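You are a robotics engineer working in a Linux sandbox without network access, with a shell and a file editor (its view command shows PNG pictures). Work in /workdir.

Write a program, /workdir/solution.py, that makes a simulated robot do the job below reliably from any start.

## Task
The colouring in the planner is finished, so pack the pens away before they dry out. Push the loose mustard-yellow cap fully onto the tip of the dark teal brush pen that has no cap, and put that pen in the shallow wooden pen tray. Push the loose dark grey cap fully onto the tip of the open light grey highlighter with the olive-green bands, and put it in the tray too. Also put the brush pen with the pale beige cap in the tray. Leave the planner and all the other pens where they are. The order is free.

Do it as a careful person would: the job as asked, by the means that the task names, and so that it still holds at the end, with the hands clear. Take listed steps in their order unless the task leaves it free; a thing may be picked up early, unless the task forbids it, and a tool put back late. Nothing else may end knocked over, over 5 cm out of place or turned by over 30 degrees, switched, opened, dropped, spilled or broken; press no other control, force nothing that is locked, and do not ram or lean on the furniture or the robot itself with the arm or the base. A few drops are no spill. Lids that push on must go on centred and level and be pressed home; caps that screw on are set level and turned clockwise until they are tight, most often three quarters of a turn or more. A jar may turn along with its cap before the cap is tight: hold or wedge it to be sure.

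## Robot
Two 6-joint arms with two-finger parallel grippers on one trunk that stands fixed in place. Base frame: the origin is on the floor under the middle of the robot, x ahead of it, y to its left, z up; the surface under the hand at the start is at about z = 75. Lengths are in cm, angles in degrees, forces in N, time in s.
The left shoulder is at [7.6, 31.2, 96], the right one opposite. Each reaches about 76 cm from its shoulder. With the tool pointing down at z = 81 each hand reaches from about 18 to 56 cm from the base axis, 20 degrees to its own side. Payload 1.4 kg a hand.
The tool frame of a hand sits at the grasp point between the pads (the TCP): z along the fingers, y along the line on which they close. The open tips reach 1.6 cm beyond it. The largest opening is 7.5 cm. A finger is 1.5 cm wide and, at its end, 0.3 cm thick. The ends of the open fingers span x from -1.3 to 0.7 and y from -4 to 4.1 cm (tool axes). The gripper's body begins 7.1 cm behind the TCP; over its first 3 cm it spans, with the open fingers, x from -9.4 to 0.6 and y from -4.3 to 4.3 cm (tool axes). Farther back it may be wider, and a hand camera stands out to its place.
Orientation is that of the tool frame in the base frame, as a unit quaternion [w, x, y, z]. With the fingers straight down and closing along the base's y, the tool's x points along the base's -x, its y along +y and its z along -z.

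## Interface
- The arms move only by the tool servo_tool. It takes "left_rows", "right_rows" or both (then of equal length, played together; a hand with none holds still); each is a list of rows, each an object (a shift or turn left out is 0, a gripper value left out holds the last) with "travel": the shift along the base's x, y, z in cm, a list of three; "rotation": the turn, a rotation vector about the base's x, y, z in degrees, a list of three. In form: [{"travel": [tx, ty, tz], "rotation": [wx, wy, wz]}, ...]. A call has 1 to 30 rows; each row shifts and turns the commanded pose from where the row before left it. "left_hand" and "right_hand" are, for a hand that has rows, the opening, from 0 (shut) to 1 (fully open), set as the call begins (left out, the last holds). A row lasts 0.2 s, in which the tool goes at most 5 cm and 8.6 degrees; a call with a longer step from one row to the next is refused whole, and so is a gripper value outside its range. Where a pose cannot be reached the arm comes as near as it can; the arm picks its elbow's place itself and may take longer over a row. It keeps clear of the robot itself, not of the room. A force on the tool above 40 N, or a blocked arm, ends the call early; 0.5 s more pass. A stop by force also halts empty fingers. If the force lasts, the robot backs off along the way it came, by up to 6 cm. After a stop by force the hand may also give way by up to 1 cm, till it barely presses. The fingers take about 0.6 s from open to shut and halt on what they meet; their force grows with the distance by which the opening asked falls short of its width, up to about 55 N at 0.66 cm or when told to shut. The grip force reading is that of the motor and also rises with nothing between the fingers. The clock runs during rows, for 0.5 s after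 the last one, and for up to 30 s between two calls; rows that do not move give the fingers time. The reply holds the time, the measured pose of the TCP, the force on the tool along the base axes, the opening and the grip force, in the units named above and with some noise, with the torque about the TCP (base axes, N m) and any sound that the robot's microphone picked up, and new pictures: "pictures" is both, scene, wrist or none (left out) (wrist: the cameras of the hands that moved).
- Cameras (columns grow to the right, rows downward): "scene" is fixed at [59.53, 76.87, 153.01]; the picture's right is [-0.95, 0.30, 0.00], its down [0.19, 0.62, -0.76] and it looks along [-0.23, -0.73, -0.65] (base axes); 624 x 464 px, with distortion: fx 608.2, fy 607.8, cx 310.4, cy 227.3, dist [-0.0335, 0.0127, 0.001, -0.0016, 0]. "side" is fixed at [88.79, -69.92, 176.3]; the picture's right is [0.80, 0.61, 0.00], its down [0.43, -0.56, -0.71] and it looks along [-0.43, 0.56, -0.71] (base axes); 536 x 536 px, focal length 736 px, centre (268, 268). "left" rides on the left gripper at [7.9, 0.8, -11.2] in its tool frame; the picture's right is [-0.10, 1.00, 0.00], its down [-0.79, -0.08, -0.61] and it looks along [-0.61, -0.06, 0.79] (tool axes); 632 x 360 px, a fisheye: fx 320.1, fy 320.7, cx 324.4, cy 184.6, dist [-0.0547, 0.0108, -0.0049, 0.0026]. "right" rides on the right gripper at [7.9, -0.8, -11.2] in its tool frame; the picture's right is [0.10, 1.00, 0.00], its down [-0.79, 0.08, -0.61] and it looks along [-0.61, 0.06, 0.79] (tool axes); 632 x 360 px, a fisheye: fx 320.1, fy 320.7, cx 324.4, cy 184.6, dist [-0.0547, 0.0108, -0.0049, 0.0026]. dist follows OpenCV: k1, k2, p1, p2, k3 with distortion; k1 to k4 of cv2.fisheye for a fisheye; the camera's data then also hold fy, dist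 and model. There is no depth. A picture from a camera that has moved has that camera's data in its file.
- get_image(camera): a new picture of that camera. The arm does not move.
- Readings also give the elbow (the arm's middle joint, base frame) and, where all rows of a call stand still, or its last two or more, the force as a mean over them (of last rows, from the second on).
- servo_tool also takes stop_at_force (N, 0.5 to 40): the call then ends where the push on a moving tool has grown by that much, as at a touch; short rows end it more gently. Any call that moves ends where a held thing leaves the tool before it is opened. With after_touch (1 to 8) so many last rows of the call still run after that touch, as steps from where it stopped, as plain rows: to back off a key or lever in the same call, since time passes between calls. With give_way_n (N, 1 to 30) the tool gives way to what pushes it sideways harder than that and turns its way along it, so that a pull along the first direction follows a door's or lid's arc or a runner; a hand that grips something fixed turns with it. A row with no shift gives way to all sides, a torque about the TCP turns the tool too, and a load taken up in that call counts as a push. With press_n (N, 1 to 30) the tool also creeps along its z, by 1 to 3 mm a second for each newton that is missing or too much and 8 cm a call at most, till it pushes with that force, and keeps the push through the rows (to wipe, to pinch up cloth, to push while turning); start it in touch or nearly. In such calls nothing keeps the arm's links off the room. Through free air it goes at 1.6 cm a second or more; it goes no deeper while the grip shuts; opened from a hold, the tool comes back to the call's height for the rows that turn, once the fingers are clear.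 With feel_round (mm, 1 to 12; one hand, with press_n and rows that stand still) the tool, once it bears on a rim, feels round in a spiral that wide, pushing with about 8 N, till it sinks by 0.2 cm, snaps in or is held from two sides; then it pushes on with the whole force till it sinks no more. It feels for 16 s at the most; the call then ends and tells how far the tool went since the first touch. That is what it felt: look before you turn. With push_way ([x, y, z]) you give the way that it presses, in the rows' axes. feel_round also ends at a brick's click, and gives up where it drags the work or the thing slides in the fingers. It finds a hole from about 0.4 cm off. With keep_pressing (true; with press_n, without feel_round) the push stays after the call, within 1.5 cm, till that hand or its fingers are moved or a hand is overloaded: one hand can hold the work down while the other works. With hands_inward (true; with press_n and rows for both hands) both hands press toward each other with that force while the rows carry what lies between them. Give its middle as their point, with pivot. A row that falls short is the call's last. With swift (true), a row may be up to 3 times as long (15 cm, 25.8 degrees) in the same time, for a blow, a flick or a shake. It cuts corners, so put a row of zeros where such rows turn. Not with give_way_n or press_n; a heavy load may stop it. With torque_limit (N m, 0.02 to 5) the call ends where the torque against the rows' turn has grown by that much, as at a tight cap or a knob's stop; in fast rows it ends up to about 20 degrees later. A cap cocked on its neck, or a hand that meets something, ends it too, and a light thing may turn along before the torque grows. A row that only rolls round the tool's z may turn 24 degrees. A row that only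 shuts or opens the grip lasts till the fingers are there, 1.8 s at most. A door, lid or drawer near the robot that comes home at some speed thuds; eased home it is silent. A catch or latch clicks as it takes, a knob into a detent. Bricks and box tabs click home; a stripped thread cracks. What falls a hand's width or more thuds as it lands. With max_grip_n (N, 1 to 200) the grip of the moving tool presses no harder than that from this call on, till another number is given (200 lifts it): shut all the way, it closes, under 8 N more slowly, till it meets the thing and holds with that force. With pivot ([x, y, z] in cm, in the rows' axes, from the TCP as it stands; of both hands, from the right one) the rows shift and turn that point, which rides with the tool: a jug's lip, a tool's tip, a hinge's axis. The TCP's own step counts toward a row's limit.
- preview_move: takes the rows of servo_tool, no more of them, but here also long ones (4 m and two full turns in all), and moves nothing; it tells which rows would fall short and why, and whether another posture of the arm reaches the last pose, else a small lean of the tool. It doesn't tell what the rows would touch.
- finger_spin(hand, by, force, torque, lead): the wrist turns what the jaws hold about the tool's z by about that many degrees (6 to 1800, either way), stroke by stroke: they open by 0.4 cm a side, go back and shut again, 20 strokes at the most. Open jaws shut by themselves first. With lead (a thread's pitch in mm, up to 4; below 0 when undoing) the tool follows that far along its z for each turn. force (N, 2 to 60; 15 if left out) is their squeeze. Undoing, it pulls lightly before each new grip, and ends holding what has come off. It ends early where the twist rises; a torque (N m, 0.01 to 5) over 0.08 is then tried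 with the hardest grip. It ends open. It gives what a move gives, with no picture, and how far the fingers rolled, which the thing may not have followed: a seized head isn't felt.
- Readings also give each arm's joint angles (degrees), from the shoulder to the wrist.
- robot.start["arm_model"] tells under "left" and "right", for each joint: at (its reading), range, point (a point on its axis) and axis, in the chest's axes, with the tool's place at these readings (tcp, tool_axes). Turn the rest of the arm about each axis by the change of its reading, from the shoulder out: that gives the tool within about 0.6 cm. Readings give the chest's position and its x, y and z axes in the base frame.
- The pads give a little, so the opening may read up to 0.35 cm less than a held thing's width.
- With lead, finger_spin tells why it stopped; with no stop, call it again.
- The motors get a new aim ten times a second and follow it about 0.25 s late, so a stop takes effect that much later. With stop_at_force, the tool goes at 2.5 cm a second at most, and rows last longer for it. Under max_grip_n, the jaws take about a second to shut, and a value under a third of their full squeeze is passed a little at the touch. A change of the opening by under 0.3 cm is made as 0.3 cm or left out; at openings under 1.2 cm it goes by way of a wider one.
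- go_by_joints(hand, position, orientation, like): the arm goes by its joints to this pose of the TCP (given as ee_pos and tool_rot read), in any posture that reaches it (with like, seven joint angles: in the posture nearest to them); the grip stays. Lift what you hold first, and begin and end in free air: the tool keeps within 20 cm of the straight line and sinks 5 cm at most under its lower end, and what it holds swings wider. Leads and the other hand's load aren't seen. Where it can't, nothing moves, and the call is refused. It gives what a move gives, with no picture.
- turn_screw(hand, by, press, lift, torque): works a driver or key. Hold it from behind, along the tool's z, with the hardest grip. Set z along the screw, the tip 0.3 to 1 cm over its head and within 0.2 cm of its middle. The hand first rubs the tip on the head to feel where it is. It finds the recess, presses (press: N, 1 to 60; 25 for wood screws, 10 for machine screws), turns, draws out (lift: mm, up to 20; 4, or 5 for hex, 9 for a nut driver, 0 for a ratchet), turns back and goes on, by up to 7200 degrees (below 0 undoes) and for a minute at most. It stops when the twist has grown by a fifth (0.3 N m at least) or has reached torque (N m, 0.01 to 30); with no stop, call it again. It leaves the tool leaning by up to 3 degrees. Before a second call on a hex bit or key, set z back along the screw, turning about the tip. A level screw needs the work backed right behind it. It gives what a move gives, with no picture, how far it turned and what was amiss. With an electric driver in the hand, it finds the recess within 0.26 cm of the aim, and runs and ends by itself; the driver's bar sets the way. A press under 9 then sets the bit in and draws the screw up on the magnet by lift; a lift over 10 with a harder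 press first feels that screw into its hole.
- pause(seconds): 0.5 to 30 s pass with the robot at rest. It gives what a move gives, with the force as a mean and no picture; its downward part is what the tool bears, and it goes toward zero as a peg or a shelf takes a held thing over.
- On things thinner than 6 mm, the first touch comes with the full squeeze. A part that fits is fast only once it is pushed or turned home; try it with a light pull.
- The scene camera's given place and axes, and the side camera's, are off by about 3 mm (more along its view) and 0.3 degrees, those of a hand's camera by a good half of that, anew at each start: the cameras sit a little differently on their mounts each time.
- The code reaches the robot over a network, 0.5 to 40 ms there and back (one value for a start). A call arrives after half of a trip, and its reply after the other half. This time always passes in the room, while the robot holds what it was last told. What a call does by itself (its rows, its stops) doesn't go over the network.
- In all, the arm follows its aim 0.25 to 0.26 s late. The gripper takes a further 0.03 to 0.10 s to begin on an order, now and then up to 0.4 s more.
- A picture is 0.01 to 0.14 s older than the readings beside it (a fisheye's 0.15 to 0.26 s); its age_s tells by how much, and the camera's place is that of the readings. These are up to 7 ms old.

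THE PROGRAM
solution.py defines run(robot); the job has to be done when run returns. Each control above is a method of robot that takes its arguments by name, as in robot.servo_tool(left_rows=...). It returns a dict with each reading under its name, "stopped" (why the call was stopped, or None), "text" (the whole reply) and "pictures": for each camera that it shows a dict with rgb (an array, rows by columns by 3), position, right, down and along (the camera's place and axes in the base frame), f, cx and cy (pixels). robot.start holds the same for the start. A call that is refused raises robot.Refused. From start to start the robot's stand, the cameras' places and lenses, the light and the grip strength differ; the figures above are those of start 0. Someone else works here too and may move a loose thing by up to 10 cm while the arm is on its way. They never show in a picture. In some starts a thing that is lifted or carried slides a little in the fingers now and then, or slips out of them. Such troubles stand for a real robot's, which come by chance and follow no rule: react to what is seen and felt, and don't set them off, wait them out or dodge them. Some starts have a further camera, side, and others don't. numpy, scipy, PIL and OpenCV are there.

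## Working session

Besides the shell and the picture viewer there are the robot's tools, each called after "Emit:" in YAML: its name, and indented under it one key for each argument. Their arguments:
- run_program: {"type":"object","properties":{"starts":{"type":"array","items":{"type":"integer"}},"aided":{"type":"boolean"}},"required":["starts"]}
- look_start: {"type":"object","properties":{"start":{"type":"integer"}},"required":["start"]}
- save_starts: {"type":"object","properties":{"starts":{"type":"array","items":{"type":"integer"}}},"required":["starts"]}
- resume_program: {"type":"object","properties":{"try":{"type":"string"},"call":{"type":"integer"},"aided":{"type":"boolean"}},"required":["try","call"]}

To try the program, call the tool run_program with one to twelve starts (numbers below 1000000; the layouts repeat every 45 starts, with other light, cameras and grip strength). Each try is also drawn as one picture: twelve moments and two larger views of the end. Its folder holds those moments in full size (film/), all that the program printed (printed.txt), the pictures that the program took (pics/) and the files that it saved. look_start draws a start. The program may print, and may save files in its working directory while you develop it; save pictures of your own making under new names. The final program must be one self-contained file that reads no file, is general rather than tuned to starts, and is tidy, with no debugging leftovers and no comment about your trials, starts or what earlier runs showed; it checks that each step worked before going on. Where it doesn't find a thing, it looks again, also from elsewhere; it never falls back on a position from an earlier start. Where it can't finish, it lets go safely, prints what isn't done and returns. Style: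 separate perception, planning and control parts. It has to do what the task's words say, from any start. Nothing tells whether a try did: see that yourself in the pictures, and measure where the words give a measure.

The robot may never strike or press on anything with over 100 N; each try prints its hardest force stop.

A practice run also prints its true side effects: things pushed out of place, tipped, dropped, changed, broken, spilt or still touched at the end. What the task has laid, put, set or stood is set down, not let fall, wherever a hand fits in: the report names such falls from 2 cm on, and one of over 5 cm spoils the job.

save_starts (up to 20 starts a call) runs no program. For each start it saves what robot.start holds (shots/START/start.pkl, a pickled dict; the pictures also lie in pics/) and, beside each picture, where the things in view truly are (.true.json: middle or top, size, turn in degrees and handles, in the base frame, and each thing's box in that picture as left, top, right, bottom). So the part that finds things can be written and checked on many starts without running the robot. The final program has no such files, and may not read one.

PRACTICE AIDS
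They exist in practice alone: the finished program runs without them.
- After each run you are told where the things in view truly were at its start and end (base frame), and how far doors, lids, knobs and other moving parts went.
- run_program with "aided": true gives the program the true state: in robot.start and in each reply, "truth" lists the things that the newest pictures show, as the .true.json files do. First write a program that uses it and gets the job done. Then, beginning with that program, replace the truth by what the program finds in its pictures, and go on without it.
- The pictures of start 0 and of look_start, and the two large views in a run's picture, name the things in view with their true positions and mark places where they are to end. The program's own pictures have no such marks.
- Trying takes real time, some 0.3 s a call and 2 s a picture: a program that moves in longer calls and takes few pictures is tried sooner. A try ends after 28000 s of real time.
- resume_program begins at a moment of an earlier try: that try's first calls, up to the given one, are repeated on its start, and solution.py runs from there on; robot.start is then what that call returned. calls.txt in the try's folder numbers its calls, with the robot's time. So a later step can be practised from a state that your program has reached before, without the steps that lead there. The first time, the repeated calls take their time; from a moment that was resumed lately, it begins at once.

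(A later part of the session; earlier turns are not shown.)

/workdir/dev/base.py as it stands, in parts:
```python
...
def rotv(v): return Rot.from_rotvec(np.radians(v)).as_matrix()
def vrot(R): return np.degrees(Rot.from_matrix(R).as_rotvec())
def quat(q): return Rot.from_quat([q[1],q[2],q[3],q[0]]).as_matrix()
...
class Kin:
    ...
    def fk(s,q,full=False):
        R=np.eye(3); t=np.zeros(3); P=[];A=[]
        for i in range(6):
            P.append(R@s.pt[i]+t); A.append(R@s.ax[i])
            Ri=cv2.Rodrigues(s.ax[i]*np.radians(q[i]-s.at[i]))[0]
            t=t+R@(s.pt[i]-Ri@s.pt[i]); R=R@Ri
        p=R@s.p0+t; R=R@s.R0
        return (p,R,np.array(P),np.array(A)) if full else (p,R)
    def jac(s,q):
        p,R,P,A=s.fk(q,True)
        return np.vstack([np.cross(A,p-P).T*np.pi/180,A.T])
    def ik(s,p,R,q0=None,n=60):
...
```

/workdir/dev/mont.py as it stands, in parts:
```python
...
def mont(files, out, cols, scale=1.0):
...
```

View /workdir/out/m1.png

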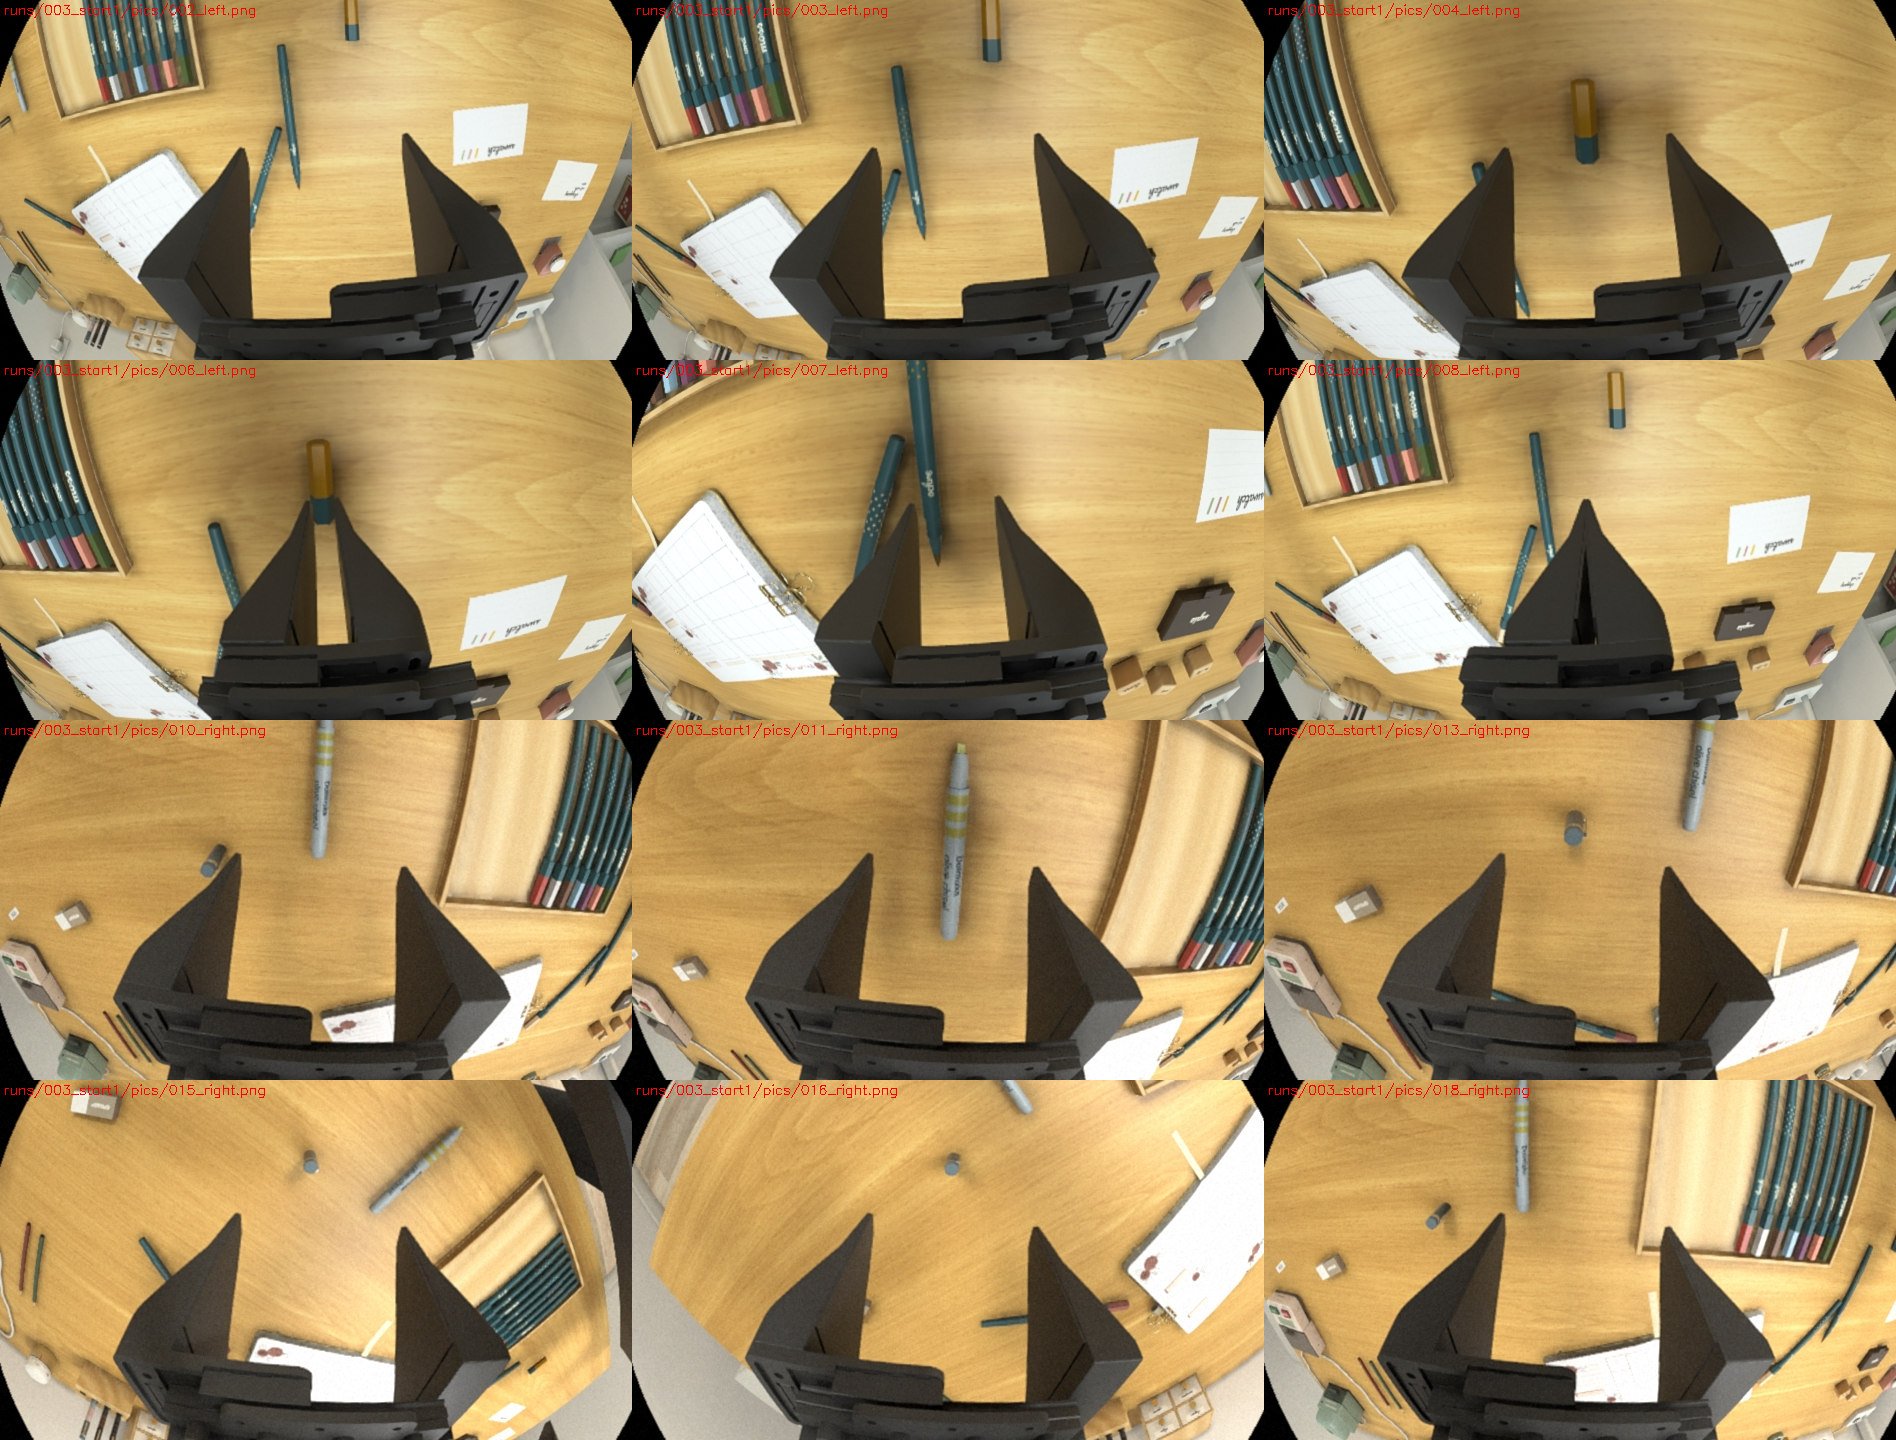

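View /workdir/out/m2.png

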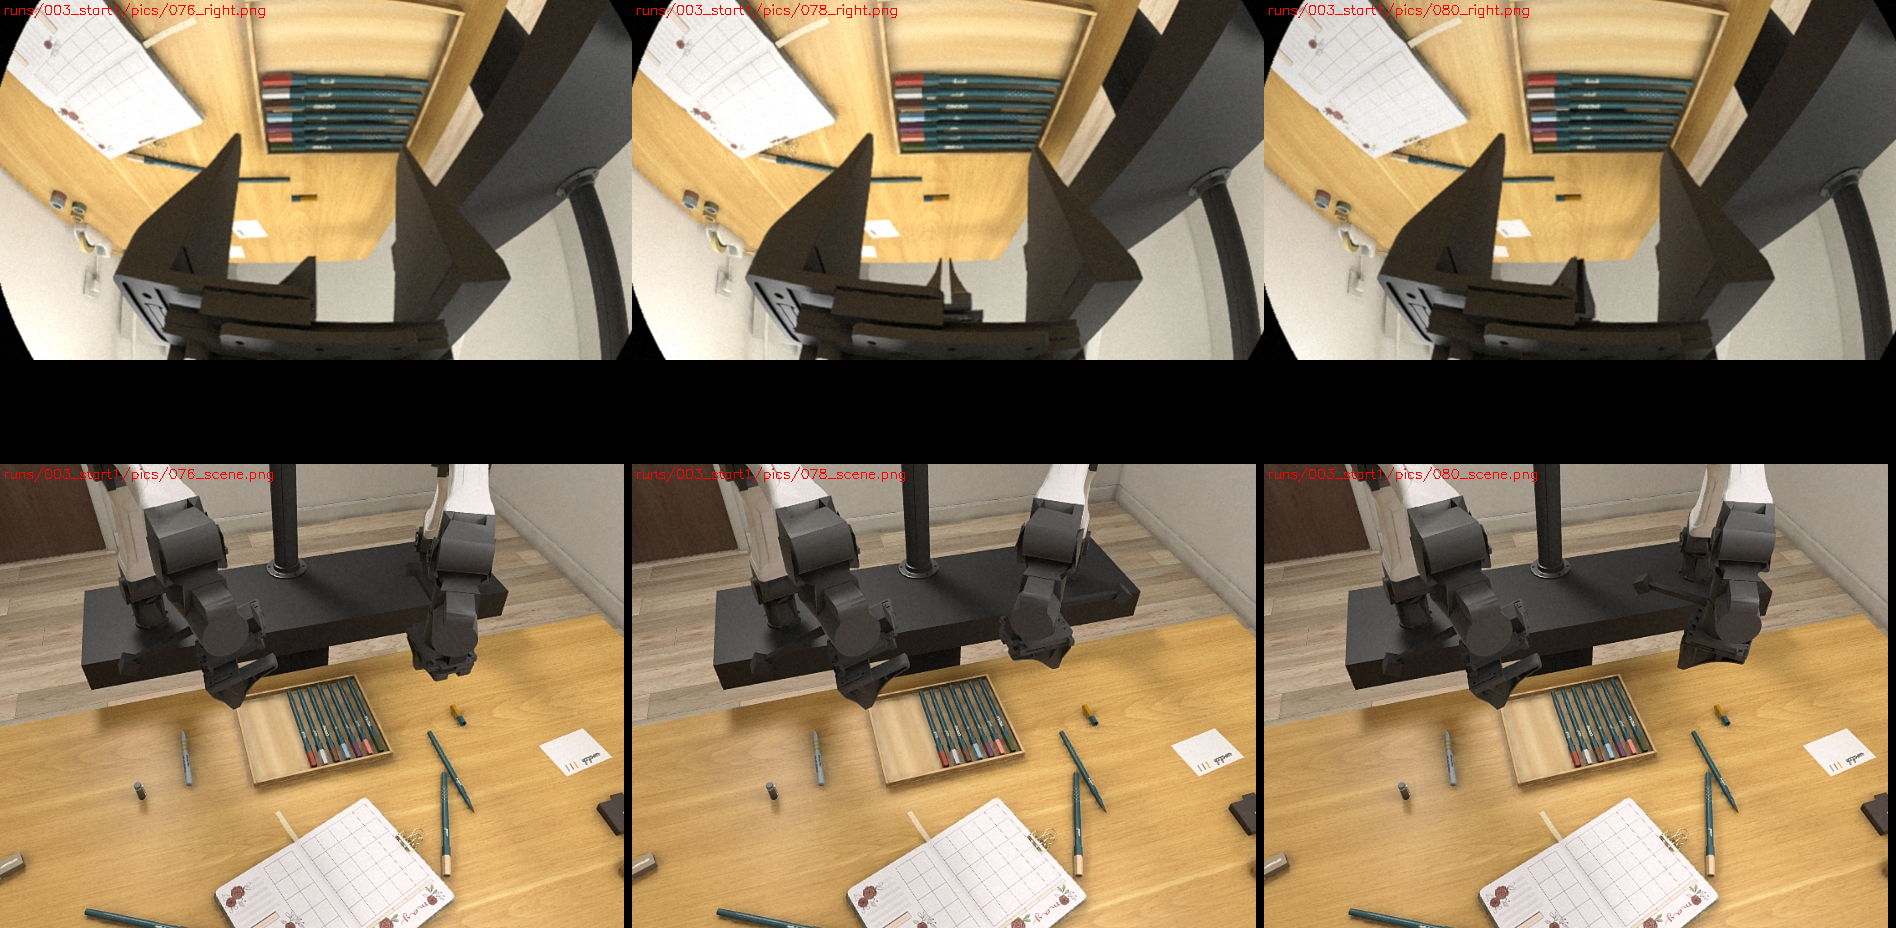

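```bash
cd /workdir; cat > dev/cam.py <<'E'
class Cam:
    def __init__(s,pic):
        s.rgb=pic['rgb']; s.h,s.w=s.rgb.shape[:2]
        s.t=np.array(pic['position'],float)
        s.R=Rot.from_matrix(np.array([pic['right'],pic['down'],pic['along']]).T).as_matrix()
        s.K=np.array([[pic['f'],0,pic['cx']],[0,pic.get('fy',pic['f']),pic['cy']],[0,0,1.]])
        s.fish=pic.get('model')=='fisheye'
        s.d=np.array(pic.get('dist',np.zeros(5)),float)
    def moved(s,R,t):
        import copy; c=copy.copy(s); c.R=R; c.t=t; return c
    def project(s,P):
        Q=(np.asarray(P,float)-s.t)@s.R
        x,y,z=Q[...,0],Q[...,1],Q[...,2]
        if s.fish:
            r=np.hypot(x,y)+1e-12; th=np.minimum(np.arctan2(r,z),1.5); t2=th*th
            k=th*(1+t2*(s.d[0]+t2*(s.d[1]+t2*(s.d[2]+t2*s.d[3]))))/r
            u,v=x*k,y*k
        else:
            z=np.maximum(z,1e-3); x=x/z;y=y/z; r2=np.minimum(x*x+y*y,1.5); k=1+r2*(s.d[0]+r2*(s.d[1]+r2*s.d[4]))
            u=x*k+2*s.d[2]*x*y+s.d[3]*(r2+2*x*x); v=y*k+s.d[2]*(r2+2*y*y)+2*s.d[3]*x*y
        return np.stack([u*s.K[0,0]+s.K[0,2],v*s.K[1,1]+s.K[1,2]],-1)
    def rays(s,uv):
        uv=np.asarray(uv,float); a=uv.reshape(-1,1,2)
        n=(cv2.fisheye.undistortPoints(a,s.K,s.d) if s.fish else cv2.undistortPoints(a,s.K,s.d)).reshape(-1,2)
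        d=np.c_[n,np.ones(len(n))]; d/=np.linalg.norm(d,axis=1)[:,None]
        return (d@s.R.T).reshape(uv.shape[:-1]+(3,))
    def on(s,uv,z):
        d=s.rays(uv); return s.t+d*((z-s.t[2])/d[...,2])[...,None]
    def ortho(s,x0,x1,y0,y1,res,z=75.,img=None):
        X,Y=np.meshgrid(np.arange(x0,x1,res),np.arange(y0,y1,res),indexing='ij')
        uv=s.project(np.stack([X,Y,np.full_like(X,z)],-1)).astype(np.float32)
        return cv2.remap(s.rgb if img is None else img,uv[...,0],uv[...,1],cv2.INTER_LINEAR)
E
cat > dev/t1.py <<'E'
exec(open('dev/base.py').read()); exec(open('dev/cam.py').read())
import sys; sys.path.insert(0,'dev'); from mont import mont
log=pickle.load(open('runs/003_start1/log.pkl','rb'))
sc=Cam(log[0][2]['pictures']['scene']); sd=Cam(log[0][2]['pictures']['side'])
box=(15,75,-50,50,0.16)
ims=[sc.ortho(*box),sd.ortho(*box)]
for i in (1,2,3,8,11,12,14):
    for n,p in log[i][2]['pictures'].items():
        if n in('left','right'):
            o=Cam(p).ortho(*box); ims.append(cv2.addWeighted(o,.5,ims[0],.5,0))
mont([i[...,::-1] for i in ims],'out/m1.png',3)
E
python3 dev/t1.py
```

```text
(no output)
```

View /workdir/out/m1.png

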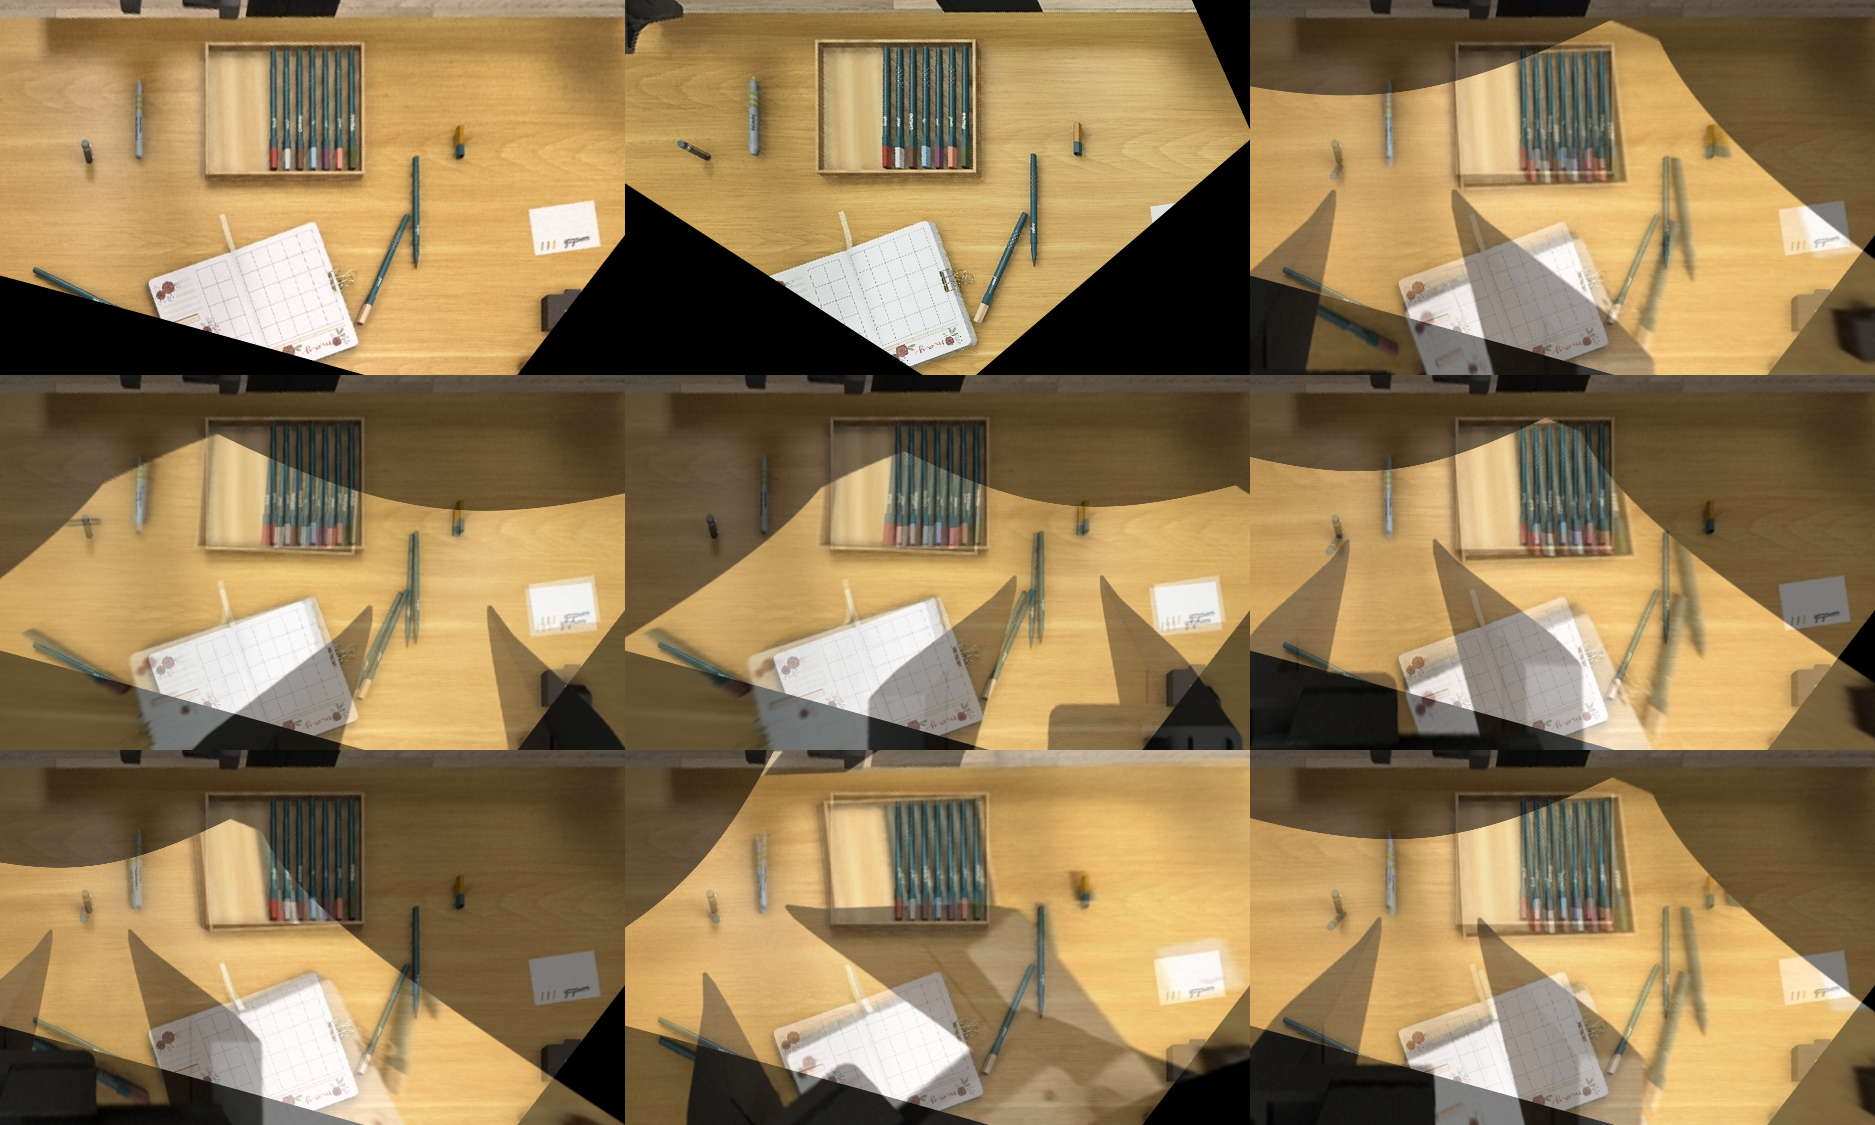

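```bash
cd /workdir; cat > dev/t2.py <<'E'
exec(open('dev/base.py').read()); exec(open('dev/cam.py').read())
import json,itertools
from scipy.optimize import least_squares
def corners(t):
    s=t['size']; n=t['name']
    if n=='pen tray': h=np.array([s[1],s[0],s[2]])/2; a=0
    elif t['tilt']>80: h=np.array([s[2],s[0],s[1]])/2; a=t['yaw']+90
    else: h=np.array([s[1],s[0],s[2]])/2; a=0
    return np.array(t['centre'])+(np.array(list(itertools.product([-1,1],repeat=3)))*h)@rotv([0,0,a]).T
for s in range(0,40,2):
    d=pickle.load(open(f'shots/{s}/start.pkl','rb'))
    for c in ('right',):
        cam=Cam(d['pictures'][c])
        T=[t for t in json.load(open(f'shots/{s}/pics/000_{c}.true.json'))['things'] if 'box' in t and 'size' in t and 'tilt' in t and t['name'].split()[0] not in ('sand',) and t['name']!='pen tray']
        if len(T)<5: continue
        tcp=np.array(d[c+'_ee_pos'])
        def f(x):
            Rr=rotv(x[:3]); cm=cam.moved(Rr@cam.R,tcp+x[3:]+Rr@(cam.t-tcp)); r=[]
            for t in T:
                uv=cm.project(corners(t)); b=np.r_[uv.min(0),uv.max(0)]; B=np.array(t['box'])
                ok=(B>1)&(B<np.array([630,358,630,358]))
                r+=list((b-B)*ok)
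            return np.array(r)
        o=least_squares(f,np.zeros(6),loss='soft_l1')
        print(s,c,len(T),o.x.round(2),'res',np.median(np.abs(o.fun)).round(2),np.median(np.abs(f(np.zeros(6)))).round(2))
E
python3 dev/t2.py
```

```text
0 right 12 [  0.87 -14.79   2.48  -4.96  -1.27  -3.11] res 2.81 4.69
2 right 13 [  2.86 -24.71  -3.8   -6.39   0.45  -2.99] res 1.03 17.69
4 right 12 [  0.65 -10.42  -0.41  -2.53  -0.53  -1.4 ] res 1.84 5.11
6 right 12 [  0.96 -21.11  -2.2   -6.84  -0.04  -2.11] res 1.09 5.72
8 right 12 [  3.48 -10.24  -4.84  -2.36  -0.62  -2.14] res 1.72 9.09
10 right 12 [  0.77 -17.73  -0.93  -5.85  -0.22  -2.16] res 1.2 1.46
12 right 12 [ 2.   -5.21 -0.98 -1.26 -0.36 -1.36] res 1.72 3.22
14 right 12 [ -1.86 -23.79   0.92  -7.58   0.08  -1.  ] res 1.19 5.2
16 right 11 [ -3.52 -14.42  -5.05  -5.07  -0.53  -3.05] res 1.83 21.99
18 right 13 [ 1.42 -3.4  -0.64 -2.08 -0.98 -1.83] res 1.76 6.07
20 right 12 [  2.73 -13.99  -2.86  -4.72   0.04  -2.94] res 2.11 5.34
22 right 11 [  3.67 -18.55  -2.71  -5.79   0.95  -2.1 ] res 1.75 13.52
24 right 12 [  0.63 -18.43  -1.06  -5.44  -0.45  -2.35] res 1.13 5.12
26 right 13 [-1.83 -8.58 -1.04 -2.94 -0.76 -1.61] res 2.03 9.02
28 right 12 [ -1.75 -18.46   1.87  -5.46  -0.95  -2.32] res 1.11 7.68
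30 right 12 [  1.19 -14.55  -2.53  -5.17  -0.52  -2.09] res 1.66 5.35
32 right 13 [ 0.9  -6.89 -1.81 -1.67 -0.34 -2.4 ] res 1.82 6.19
34 right 11 [ -1.7  -16.26  -0.7   -6.38  -1.62  -2.42] res 1.38 9.85
36 right 12 [ -0.31 -15.65   0.51  -5.51  -1.03  -1.92] res 1.21 7.06
38 right 13 [  1.93 -13.34   3.84  -3.9    0.1   -2.25] res 1.23 10.68
```

```bash
cd /workdir; cat > dev/reg.py <<'E'
from scipy.optimize import least_squares
def hp(rgb,s1=1.0,s2=6):
    g=np.log(rgb.astype(np.float32).mean(2)+10)
    return cv2.GaussianBlur(g,(0,0),s1)-cv2.GaussianBlur(g,(0,0),s2)
def handmask(cam):
    m=np.zeros((cam.h,cam.w),np.uint8)
    g=cam.rgb.max(2); dark=(g<75).astype(np.uint8); dark[:120]=0
    dark=cv2.morphologyEx(dark,cv2.MORPH_OPEN,np.ones((3,3)))
    n,l=cv2.connectedComponents(dark); m=np.isin(l,[k for k in np.unique(l[-12:,250:380]) if k])
    Y,X=np.mgrid[:cam.h,:cam.w]; m|=np.hypot(X-cam.K[0,2],Y-cam.K[1,2])>315
    return cv2.dilate(m.astype(np.uint8),np.ones((7,7)))==0
def register(cam,ref,tcp,verbose=False):
    box=(12,80,-55,55,0.15); res=box[4]
    A=hp(ref.ortho(*box)); VA=ref.ortho(*box,img=np.ones((ref.h,ref.w),np.uint8))>0
    vm=handmask(cam).astype(np.uint8)
    x=np.zeros(6)
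    def mk(x):
        Rr=rotv(x[:3]); return cam.moved(Rr@cam.R,tcp+x[3:]+Rr@(cam.t-tcp))
    for it,(sr,maxd) in enumerate([(22,30),(14,40),(6,50),(4,50),(3,50)]):
        c=mk(x); B=hp(c.ortho(*box)); V=(c.ortho(*box,img=vm)>0)&VA
        h=16; P=[];U=[];W=[]
        for i in range(h+sr,A.shape[0]-h-sr,12):
            for j in range(h+sr,A.shape[1]-h-sr,12):
                if not V[i-h:i+h+1,j-h:j+h+1].all(): continue
                p=np.array([box[0]+i*res,box[2]+j*res,75])
                if np.hypot(*(p-c.t)[:2])>min(maxd,2.0*(c.t[2]-75)): continue
                r=cv2.matchTemplate(A[i-h-sr:i+h+sr+1,j-h-sr:j+h+sr+1],B[i-h:i+h+1,j-h:j+h+1],cv2.TM_CCOEFF_NORMED)
                a,b=np.unravel_index(r.argmax(),r.shape)
                if r[a,b]<0.5 or min(a,b)==0 or max(a,b)==2*sr: continue
                H=-np.array([[r[a+1,b]+r[a-1,b]-2*r[a,b],(r[a+1,b+1]+r[a-1,b-1]-r[a+1,b-1]-r[a-1,b+1])/4],[0,r[a,b+1]+r[a,b-1]-2*r[a,b]]]); H[1,0]=H[0,1]
                w,v=np.linalg.eigh(H)
                if w[0]<=1e-4: continue
                d=np.clip(np.linalg.solve(H,[(r[a+1,b]-r[a-1,b])/2,(r[a,b+1]-r[a,b-1])/2]),-1,1)
                flat=B[i-h:i+h+1,j-h:j+h+1].std()<0.05
                P.append(p[:2]+(np.array([a,b])-sr+d)*res); U.append(c.project(p)); W.append((v*np.sqrt(np.minimum(w,.05)/.05)).T*(1 if flat else .4))
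        if len(P)<6: return None,0,0
        P=np.array(P);U=np.array(U);W=np.array(W); D=cam.rays(U)@cam.R
        def f(x):
            c=mk(x); d=D@c.R.T; Q=c.t+d*((75-c.t[2])/d[:,2])[:,None]
            return np.r_[np.einsum('nij,nj->ni',W,Q[:,:2]-P).ravel()/0.06,x[:3]/4,x[3:]/1.]
        o=least_squares(f,x,loss='cauchy',f_scale=3 if it<2 else 1); x=o.x
    return x,len(P),np.median(np.abs(o.fun))
E
cat > dev/t3.py <<'E'
for m in 'base cam reg'.split(): exec(open(f'dev/{m}.py').read())
np.set_printoptions(suppress=True,linewidth=200)
log=pickle.load(open('runs/003_start1/log.pkl','rb'))
sc=Cam(log[0][2]['pictures']['scene'])
for n,k,o in log:
    for c,p in o['pictures'].items():
        if c in('left','right'):
            x,N,r=register(Cam(p),sc,np.array(o[c+'_ee_pos']))
            print(c,o[c+'_ee_pos'],np.array(o[c+'_joint angles'])[J],None if x is None else x.round(2),N,round(r,2))
for s in range(0,24):
    d=pickle.load(open(f'shots/{s}/start.pkl','rb'))
    for c in('right',):
        print(s,c,end=' ')
        for ref in('scene','side'):
            x,N,r=register(Cam(d['pictures'][c]),Cam(d['pictures'][ref]),np.array(d[c+'_ee_pos']))
            print(None if x is None else x.round(1),N,round(r,2),end=' | ')
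        print()
E
time python3 dev/t3.py
```

```text
right [33.62, -20.75, 95.8] [15.9 13.  95.  71.5 89.6 16. ] [-1.66  3.9  -2.05  0.83 -0.19 -0.05] 300 0.43
left [27.23, 44.74, 95.66] [-29.5   5.7 104.   70.6  90.7 -29.4] [-2.53  0.74  2.22  0.79 -0.32  0.06] 281 0.34
right [35.53, -27.88, 95.02] [ 3.5 15.  94.3 70.6 89.8  3.5] [-0.66  4.04 -1.85  0.72  0.28 -0.03] 237 0.38
left [41.88, 20.1, 95.17] [13.8 32.3 69.4 77.9 89.8 13.5] [-0.69  1.82  2.2   0.56  0.68  0.13] 314 0.31
left [41.99, 20.04, 86.56] [13.8 35.  84.8 59.6 89.8 13.6] [-0.62  1.89  2.14  0.46  0.71  0.17] 196 0.28
left [37.92, 22.97, 80.07] [ 10.9  33.  104.7  43.1  89.9  10.9] [-0.73  2.01  2.14  0.44  0.45  0.2 ] 76 0.2
left [37.83, 23.03, 80.09] [ 10.8  32.7 105.1  42.8  89.8  10.9] [-0.74  2.01  2.09  0.46  0.42  0.21] 145 0.2
left [53.36, 16.58, 80.76] [14.5 78.3 17.3 82.8 89.8 14.4] [-0.21  3.54  2.32 -0.51  1.19 -0.99] 66 0.16
left [40.99, 20.45, 89.77] [13.6 32.4 81.8 66.8 89.8 13.6] [-0.59  1.9   2.01  0.41  0.53  0.12] 260 0.3
right [36.21, -27.84, 86.21] [  3.5  20.6 107.5  51.   89.8   3.5] [-0.67  4.07 -1.94  0.73  0.28 -0.03] 133 0.36
right [33.27, -27.93, 80.22] [  3.6  22.2 121.4  35.6  89.8   3.6] [-1.04  4.06 -2.06  0.82  0.17 -0.16] 81 0.25
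right [39.87, -35.85, 84.25] [-8.7 30.6 97.5 51.1 89.9 -8.7] [ 0.26  4.24 -1.9   0.79  0.89  0.05] 86 0.33
right [39.88, -36.27, 91.42] [ -5.4  24.6  89.6  66.7  89.8 -44.9] [ 0.04  4.37 -2.21  0.47  0.6  -0.09] 121 0.35
right [39.94, -35.84, 91.57] [-13.1  26.3  86.9  67.4  89.9  26.3] [ 0.56  3.97 -1.74  0.96  0.76 -0.16] 166 0.33
right [35.16, -21.82, 89.81] [ 13.4  18.8 101.5  60.2  89.6  13.8] [-1.56  3.9  -2.18  0.82 -0.09 -0.06] 236 0.34
right [37.89, -18.07, 95.64] [ 15.7  11.2  97.   64.8  66.2 -72.9] [-3.56  5.14 -2.38 -1.4   0.09 -0.48] 173 0.7
right [37.91, -18.07, 95.66] [ 15.7  11.2  97.   64.8  66.1 -72.9] [-3.4   5.23 -2.29 -1.28  0.04 -0.55] 176 0.73
right [37.94, -18.1, 95.69] [ 15.6  11.2  96.9  64.8  66.1 -72.9] [-2.61  5.36 -1.78 -1.01 -0.29 -0.84] 154 0.66
0 right [-1.9 -2.   5.  -0.6  0.4 -0.4] 343 0.37 | [-2.1 -1.9  5.2  0.1 -0.3 -0.2] 326 0.29 | 
1 right [-1.7  3.9 -2.   0.8 -0.2 -0. ] 300 0.43 | [-1.7  4.  -2.   0.2 -1.2  0.3] 238 0.37 | 
2 right [-0.7 -4.4 -5.   0.7  1.3 -2. ] 203 1.1 | [ 1.5 -4.4 -3.8  0.3  0.8 -0.5] 178 0.32 | 
3 right [ 1.6 -0.4 -1.9 -0.1  0.2 -0.2] 240 0.38 | [ 1.8 -0.1 -1.7 -0.3  0.3 -0. ] 266 0.26 | 
4 right [-0.9 -1.3  1.1 -0.1  0.  -0.1] 391 0.29 | [-0.9 -1.2  0.9 -0.2 -0.  -0. ] 347 0.38 | 
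5 right [-1.5  0.8 -3.2 -0.4  1.3 -0.9] 66 0.44 | [ 2.2  0.8 -2.4 -0.7  0.1  0.6] 244 0.38 | 
6 right [ 0.3 -0.8 -2.2 -0.5  0.1  0.1] 286 0.31 | [ 0.4 -0.5 -1.8  0.  -0.2  0.2] 255 0.35 | 
7 right [-0.9 -4.2  2.9 -0.1  0.7  0.3] 193 0.43 | [-1.  -4.6  3.   0.4 -0.4 -0. ] 209 0.58 | 
8 right [ 0.8 -0.4 -4.2 -0.3 -0.6  0.3] 328 0.29 | [ 1.1 -0.8 -3.6 -1.6  0.4  0.4] 290 0.25 | 
9 right [ 1.1 -1.6  1.6 -0.2  0.4  0.3] 203 0.45 | [ 1.2 -1.8  1.   0.5  0.4 -0.2] 213 0.4 | 
10 right [ 0.4  0.1 -1.2  0.2 -0.5  0.3] 368 0.49 | [ 0.3 -0.1 -1.4 -0.1  0.1  0. ] 188 0.34 | 
11 right [ 2.9 -3.8  2.3 -1.3  0.3  0.3] 287 0.38 | [ 2.8 -3.9  1.6 -1.   0.1  0.2] 212 0.42 | 
12 right [ 0.9 -0.4 -0.1 -0.5  0.6 -0. ] 278 0.23 | [ 0.7 -0.2 -0.4 -0.1 -0.3 -0.1] 304 0.31 | 
13 right [ 2.5 -0.7 -1.8 -0.   0.9 -0.5] 277 0.59 | [-1.1  0.1 -2.7  0.1 -0.2 -0.7] 174 0.77 | 
14 right [-1.5 -0.4  0.8 -1.   0.1  0.3] 205 0.43 | [-1.7 -0.2  0.9  0.  -0.5  0.3] 193 0.43 | 
15 right [-3.7 -1.5 -0.  -0.3 -0.1  0.3] 208 0.4 | [-3.9 -1.6 -0.6  0.1  0.  -0.1] 349 0.42 | 
16 right [-3.5  0.4 -2.3  0.7 -0.6 -0.4] 344 0.26 | [-5.4 -6.2 -4.1 -0.7  3.8 -4.1] 82 1.21 | 
17 right [ 2.6  1.5  0.   0.3 -0.1  0.4] 308 0.4 | [ 2.5  1.7 -0.5  0.1 -0.   0.2] 240 0.44 | 
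18 right [ 0.   3.2 -1.  -0.2 -0.5  0.4] 373 0.44 | [-0.2  3.1 -1.2 -0.3 -0.1  0.3] 276 0.38 | 
19 right [-3.2  0.9  0.6  0.4 -0.6  0.2] 312 0.34 | [-3.   1.   0.8  0.3 -0.5  0.1] 266 0.43 | 
20 right [ 0.3 -2.4 -1.   0.2  1.1 -0.2] 408 0.32 | [ 0.3 -2.6 -0.7 -1.   1.2 -0. ] 328 0.37 | 
21 right [-1.8  4.   2.4 -0.6 -1.1 -0.3] 360 0.39 | [-0.7  4.2  2.6  0.4  0.3 -1.6] 227 0.71 | 
22 right [ 1.2 -1.8 -4.1  0.1  1.1 -1.5] 154 1.02 | [ 3.2 -0.7 -3.1 -0.4  1.4  0.5] 106 0.61 | 
23 right [ 1.9 -3.5  1.1 -0.2  1.3 -0.1] 325 0.4 | [ 2.  -3.4  1.1  0.2  0.3  0.1] 313 0.31 | 
real	1m8.873s
user	1m3.220s
sys	0m6.624s
```

```bash
cd /workdir; cat > dev/t4.py <<'E'
for m in 'base cam reg'.split(): exec(open(f'dev/{m}.py').read())
np.set_printoptions(suppress=True,linewidth=200,precision=2)
log=pickle.load(open('runs/003_start1/log.pkl','rb'))
st=log[0][2]; K=Kin(st,'right')
p=np.array(st['right_ee_pos']); R=quat(st['right_tool_rot'])
DQ=[];TQ=[];E=[]
for n,k,o in log[1:]:
    for r in k.get('right_rows',[]):
        p=p+r.get('travel',0); R=rotv(r.get('rotation',[0,0,0]))@R
    qm=np.array(o['right_joint angles'])[J]
    pf,Rf=K.fk(qm); E.append(np.r_[pf-o['right_ee_pos'],vrot(Rf@quat(o['right_tool_rot']).T)])
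    qc,_=K.ik(p,R,qm); qm,_=K.ik(np.array(o['right_ee_pos']),quat(o['right_tool_rot']),qm)
    Jm=K.jac(qm); Jm[:3]*=180/np.pi/100
    TQ.append(Jm.T@np.r_[o['right_contact_force'],o['right_wrist_torque']]); DQ.append(np.radians(qm-qc))
DQ=np.array(DQ);TQ=np.array(TQ); print('fk err',np.abs(E).max(0))
for j in range(6):
    a=np.polyfit(DQ[:,j],TQ[:,j],1); print(j,a,np.corrcoef(DQ[:,j],TQ[:,j])[0,1], np.degrees(np.percentile(DQ[:,j],[2,98])))
print(K.fk(K.at,True)[2], K.p0)
sc=Cam(log[0][2]['pictures']['scene'])
for side in('right','left'):
  D=[];K=Kin(st,side)
  for n,k,o in log:
    if side in o['pictures']:
        x,N,r=register(Cam(o['pictures'][side]),sc,np.array(o[side+'_ee_pos']))
        if r<0.5: D.append((np.array(o[side+'_joint angles'])[J],x))
  def f(z):
    r=[]
    for q,x in D:
        p0,R0=K.fk(q); p1,R1=K.fk(q+z[:6]); p1=p1+R1@z[6:9]+z[9:12]
        r+=list((vrot(R1@R0.T)-x[:3])/.15)+list((p1-p0-x[3:])/.07)
    return np.r_[r,z[:6]/3,z[6:]/.3]
  o=least_squares(f,np.zeros(12),loss='soft_l1'); print(side,o.x); print(o.fun[:-12].reshape(-1,6)*[.15,.15,.15,.07,.07,.07])
E
time python3 dev/t4.py
```

```text
fk err [0.08 0.05 0.05 0.12 0.15 0.14]
0 [37.78  0.04] 0.5186186251957028 [-0.39  0.25]
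1 [-9.91  0.1 ] -0.2851853862198224 [-1.16  0.87]
2 [71.54 -0.03] 0.7563748888040199 [-0.58  1.39]
3 [-69.7   -0.01] -0.5172104438054859 [-0.63  0.35]
4 [-9.53 -0.06] -0.20880804135440023 [-0.49  0.11]
5 [9.61 0.02] 0.6672715545626062 [-0.55  0.31]
[[  5.98 -30.    91.91]
 [  7.9  -29.45  96.  ]
 [ 13.62 -27.82 121.72]
 [ 37.83 -20.94 119.86]
 [ 41.7  -19.84 112.5 ]
 [ 37.92 -20.89 108.93]] [ 33.62 -20.76  95.8 ]
right [ 0.15 -0.63  0.47  4.31  0.39  2.15 -0.11  0.18  0.33  2.62  0.09 -0.25]
[[ 0.08 -0.02  0.06 -0.03  0.04 -0.06]
 [-0.06  0.07 -0.14  0.   -0.01 -0.03]
 [-0.01  0.05 -0.05  0.02  0.   -0.04]
 [ 0.34  0.05  0.06 -0.05  0.1   0.09]
 [-0.07 -0.07 -0.09  0.   -0.18 -0.06]
 [-0.15 -0.19  0.23  0.04 -0.    0.05]
 [-0.1   0.18 -0.24  0.01 -0.05  0.11]
 [ 0.12  0.03  0.2  -0.02  0.02  0.01]]
left [-1.68  2.04 -2.14  1.92 -1.1   0.46 -0.08 -0.05 -0.22  0.16 -0.06  0.21]
[[ 0.67  0.28 -0.06 -0.66  0.62  0.4 ]
 [ 0.03  0.21 -0.05 -0.08 -0.08 -0.01]
 [-0.04  0.13  0.    0.01 -0.1  -0.08]
 [-0.02 -0.02  0.03  0.    0.02 -0.08]
 [-0.01 -0.02  0.08 -0.02  0.05 -0.09]
 [-0.43 -1.5  -0.19  0.47 -0.11  0.69]
 [-0.07  0.12  0.16  0.08  0.04  0.02]]
real	0m16.434s
user	0m14.939s
sys	0m1.820s
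```

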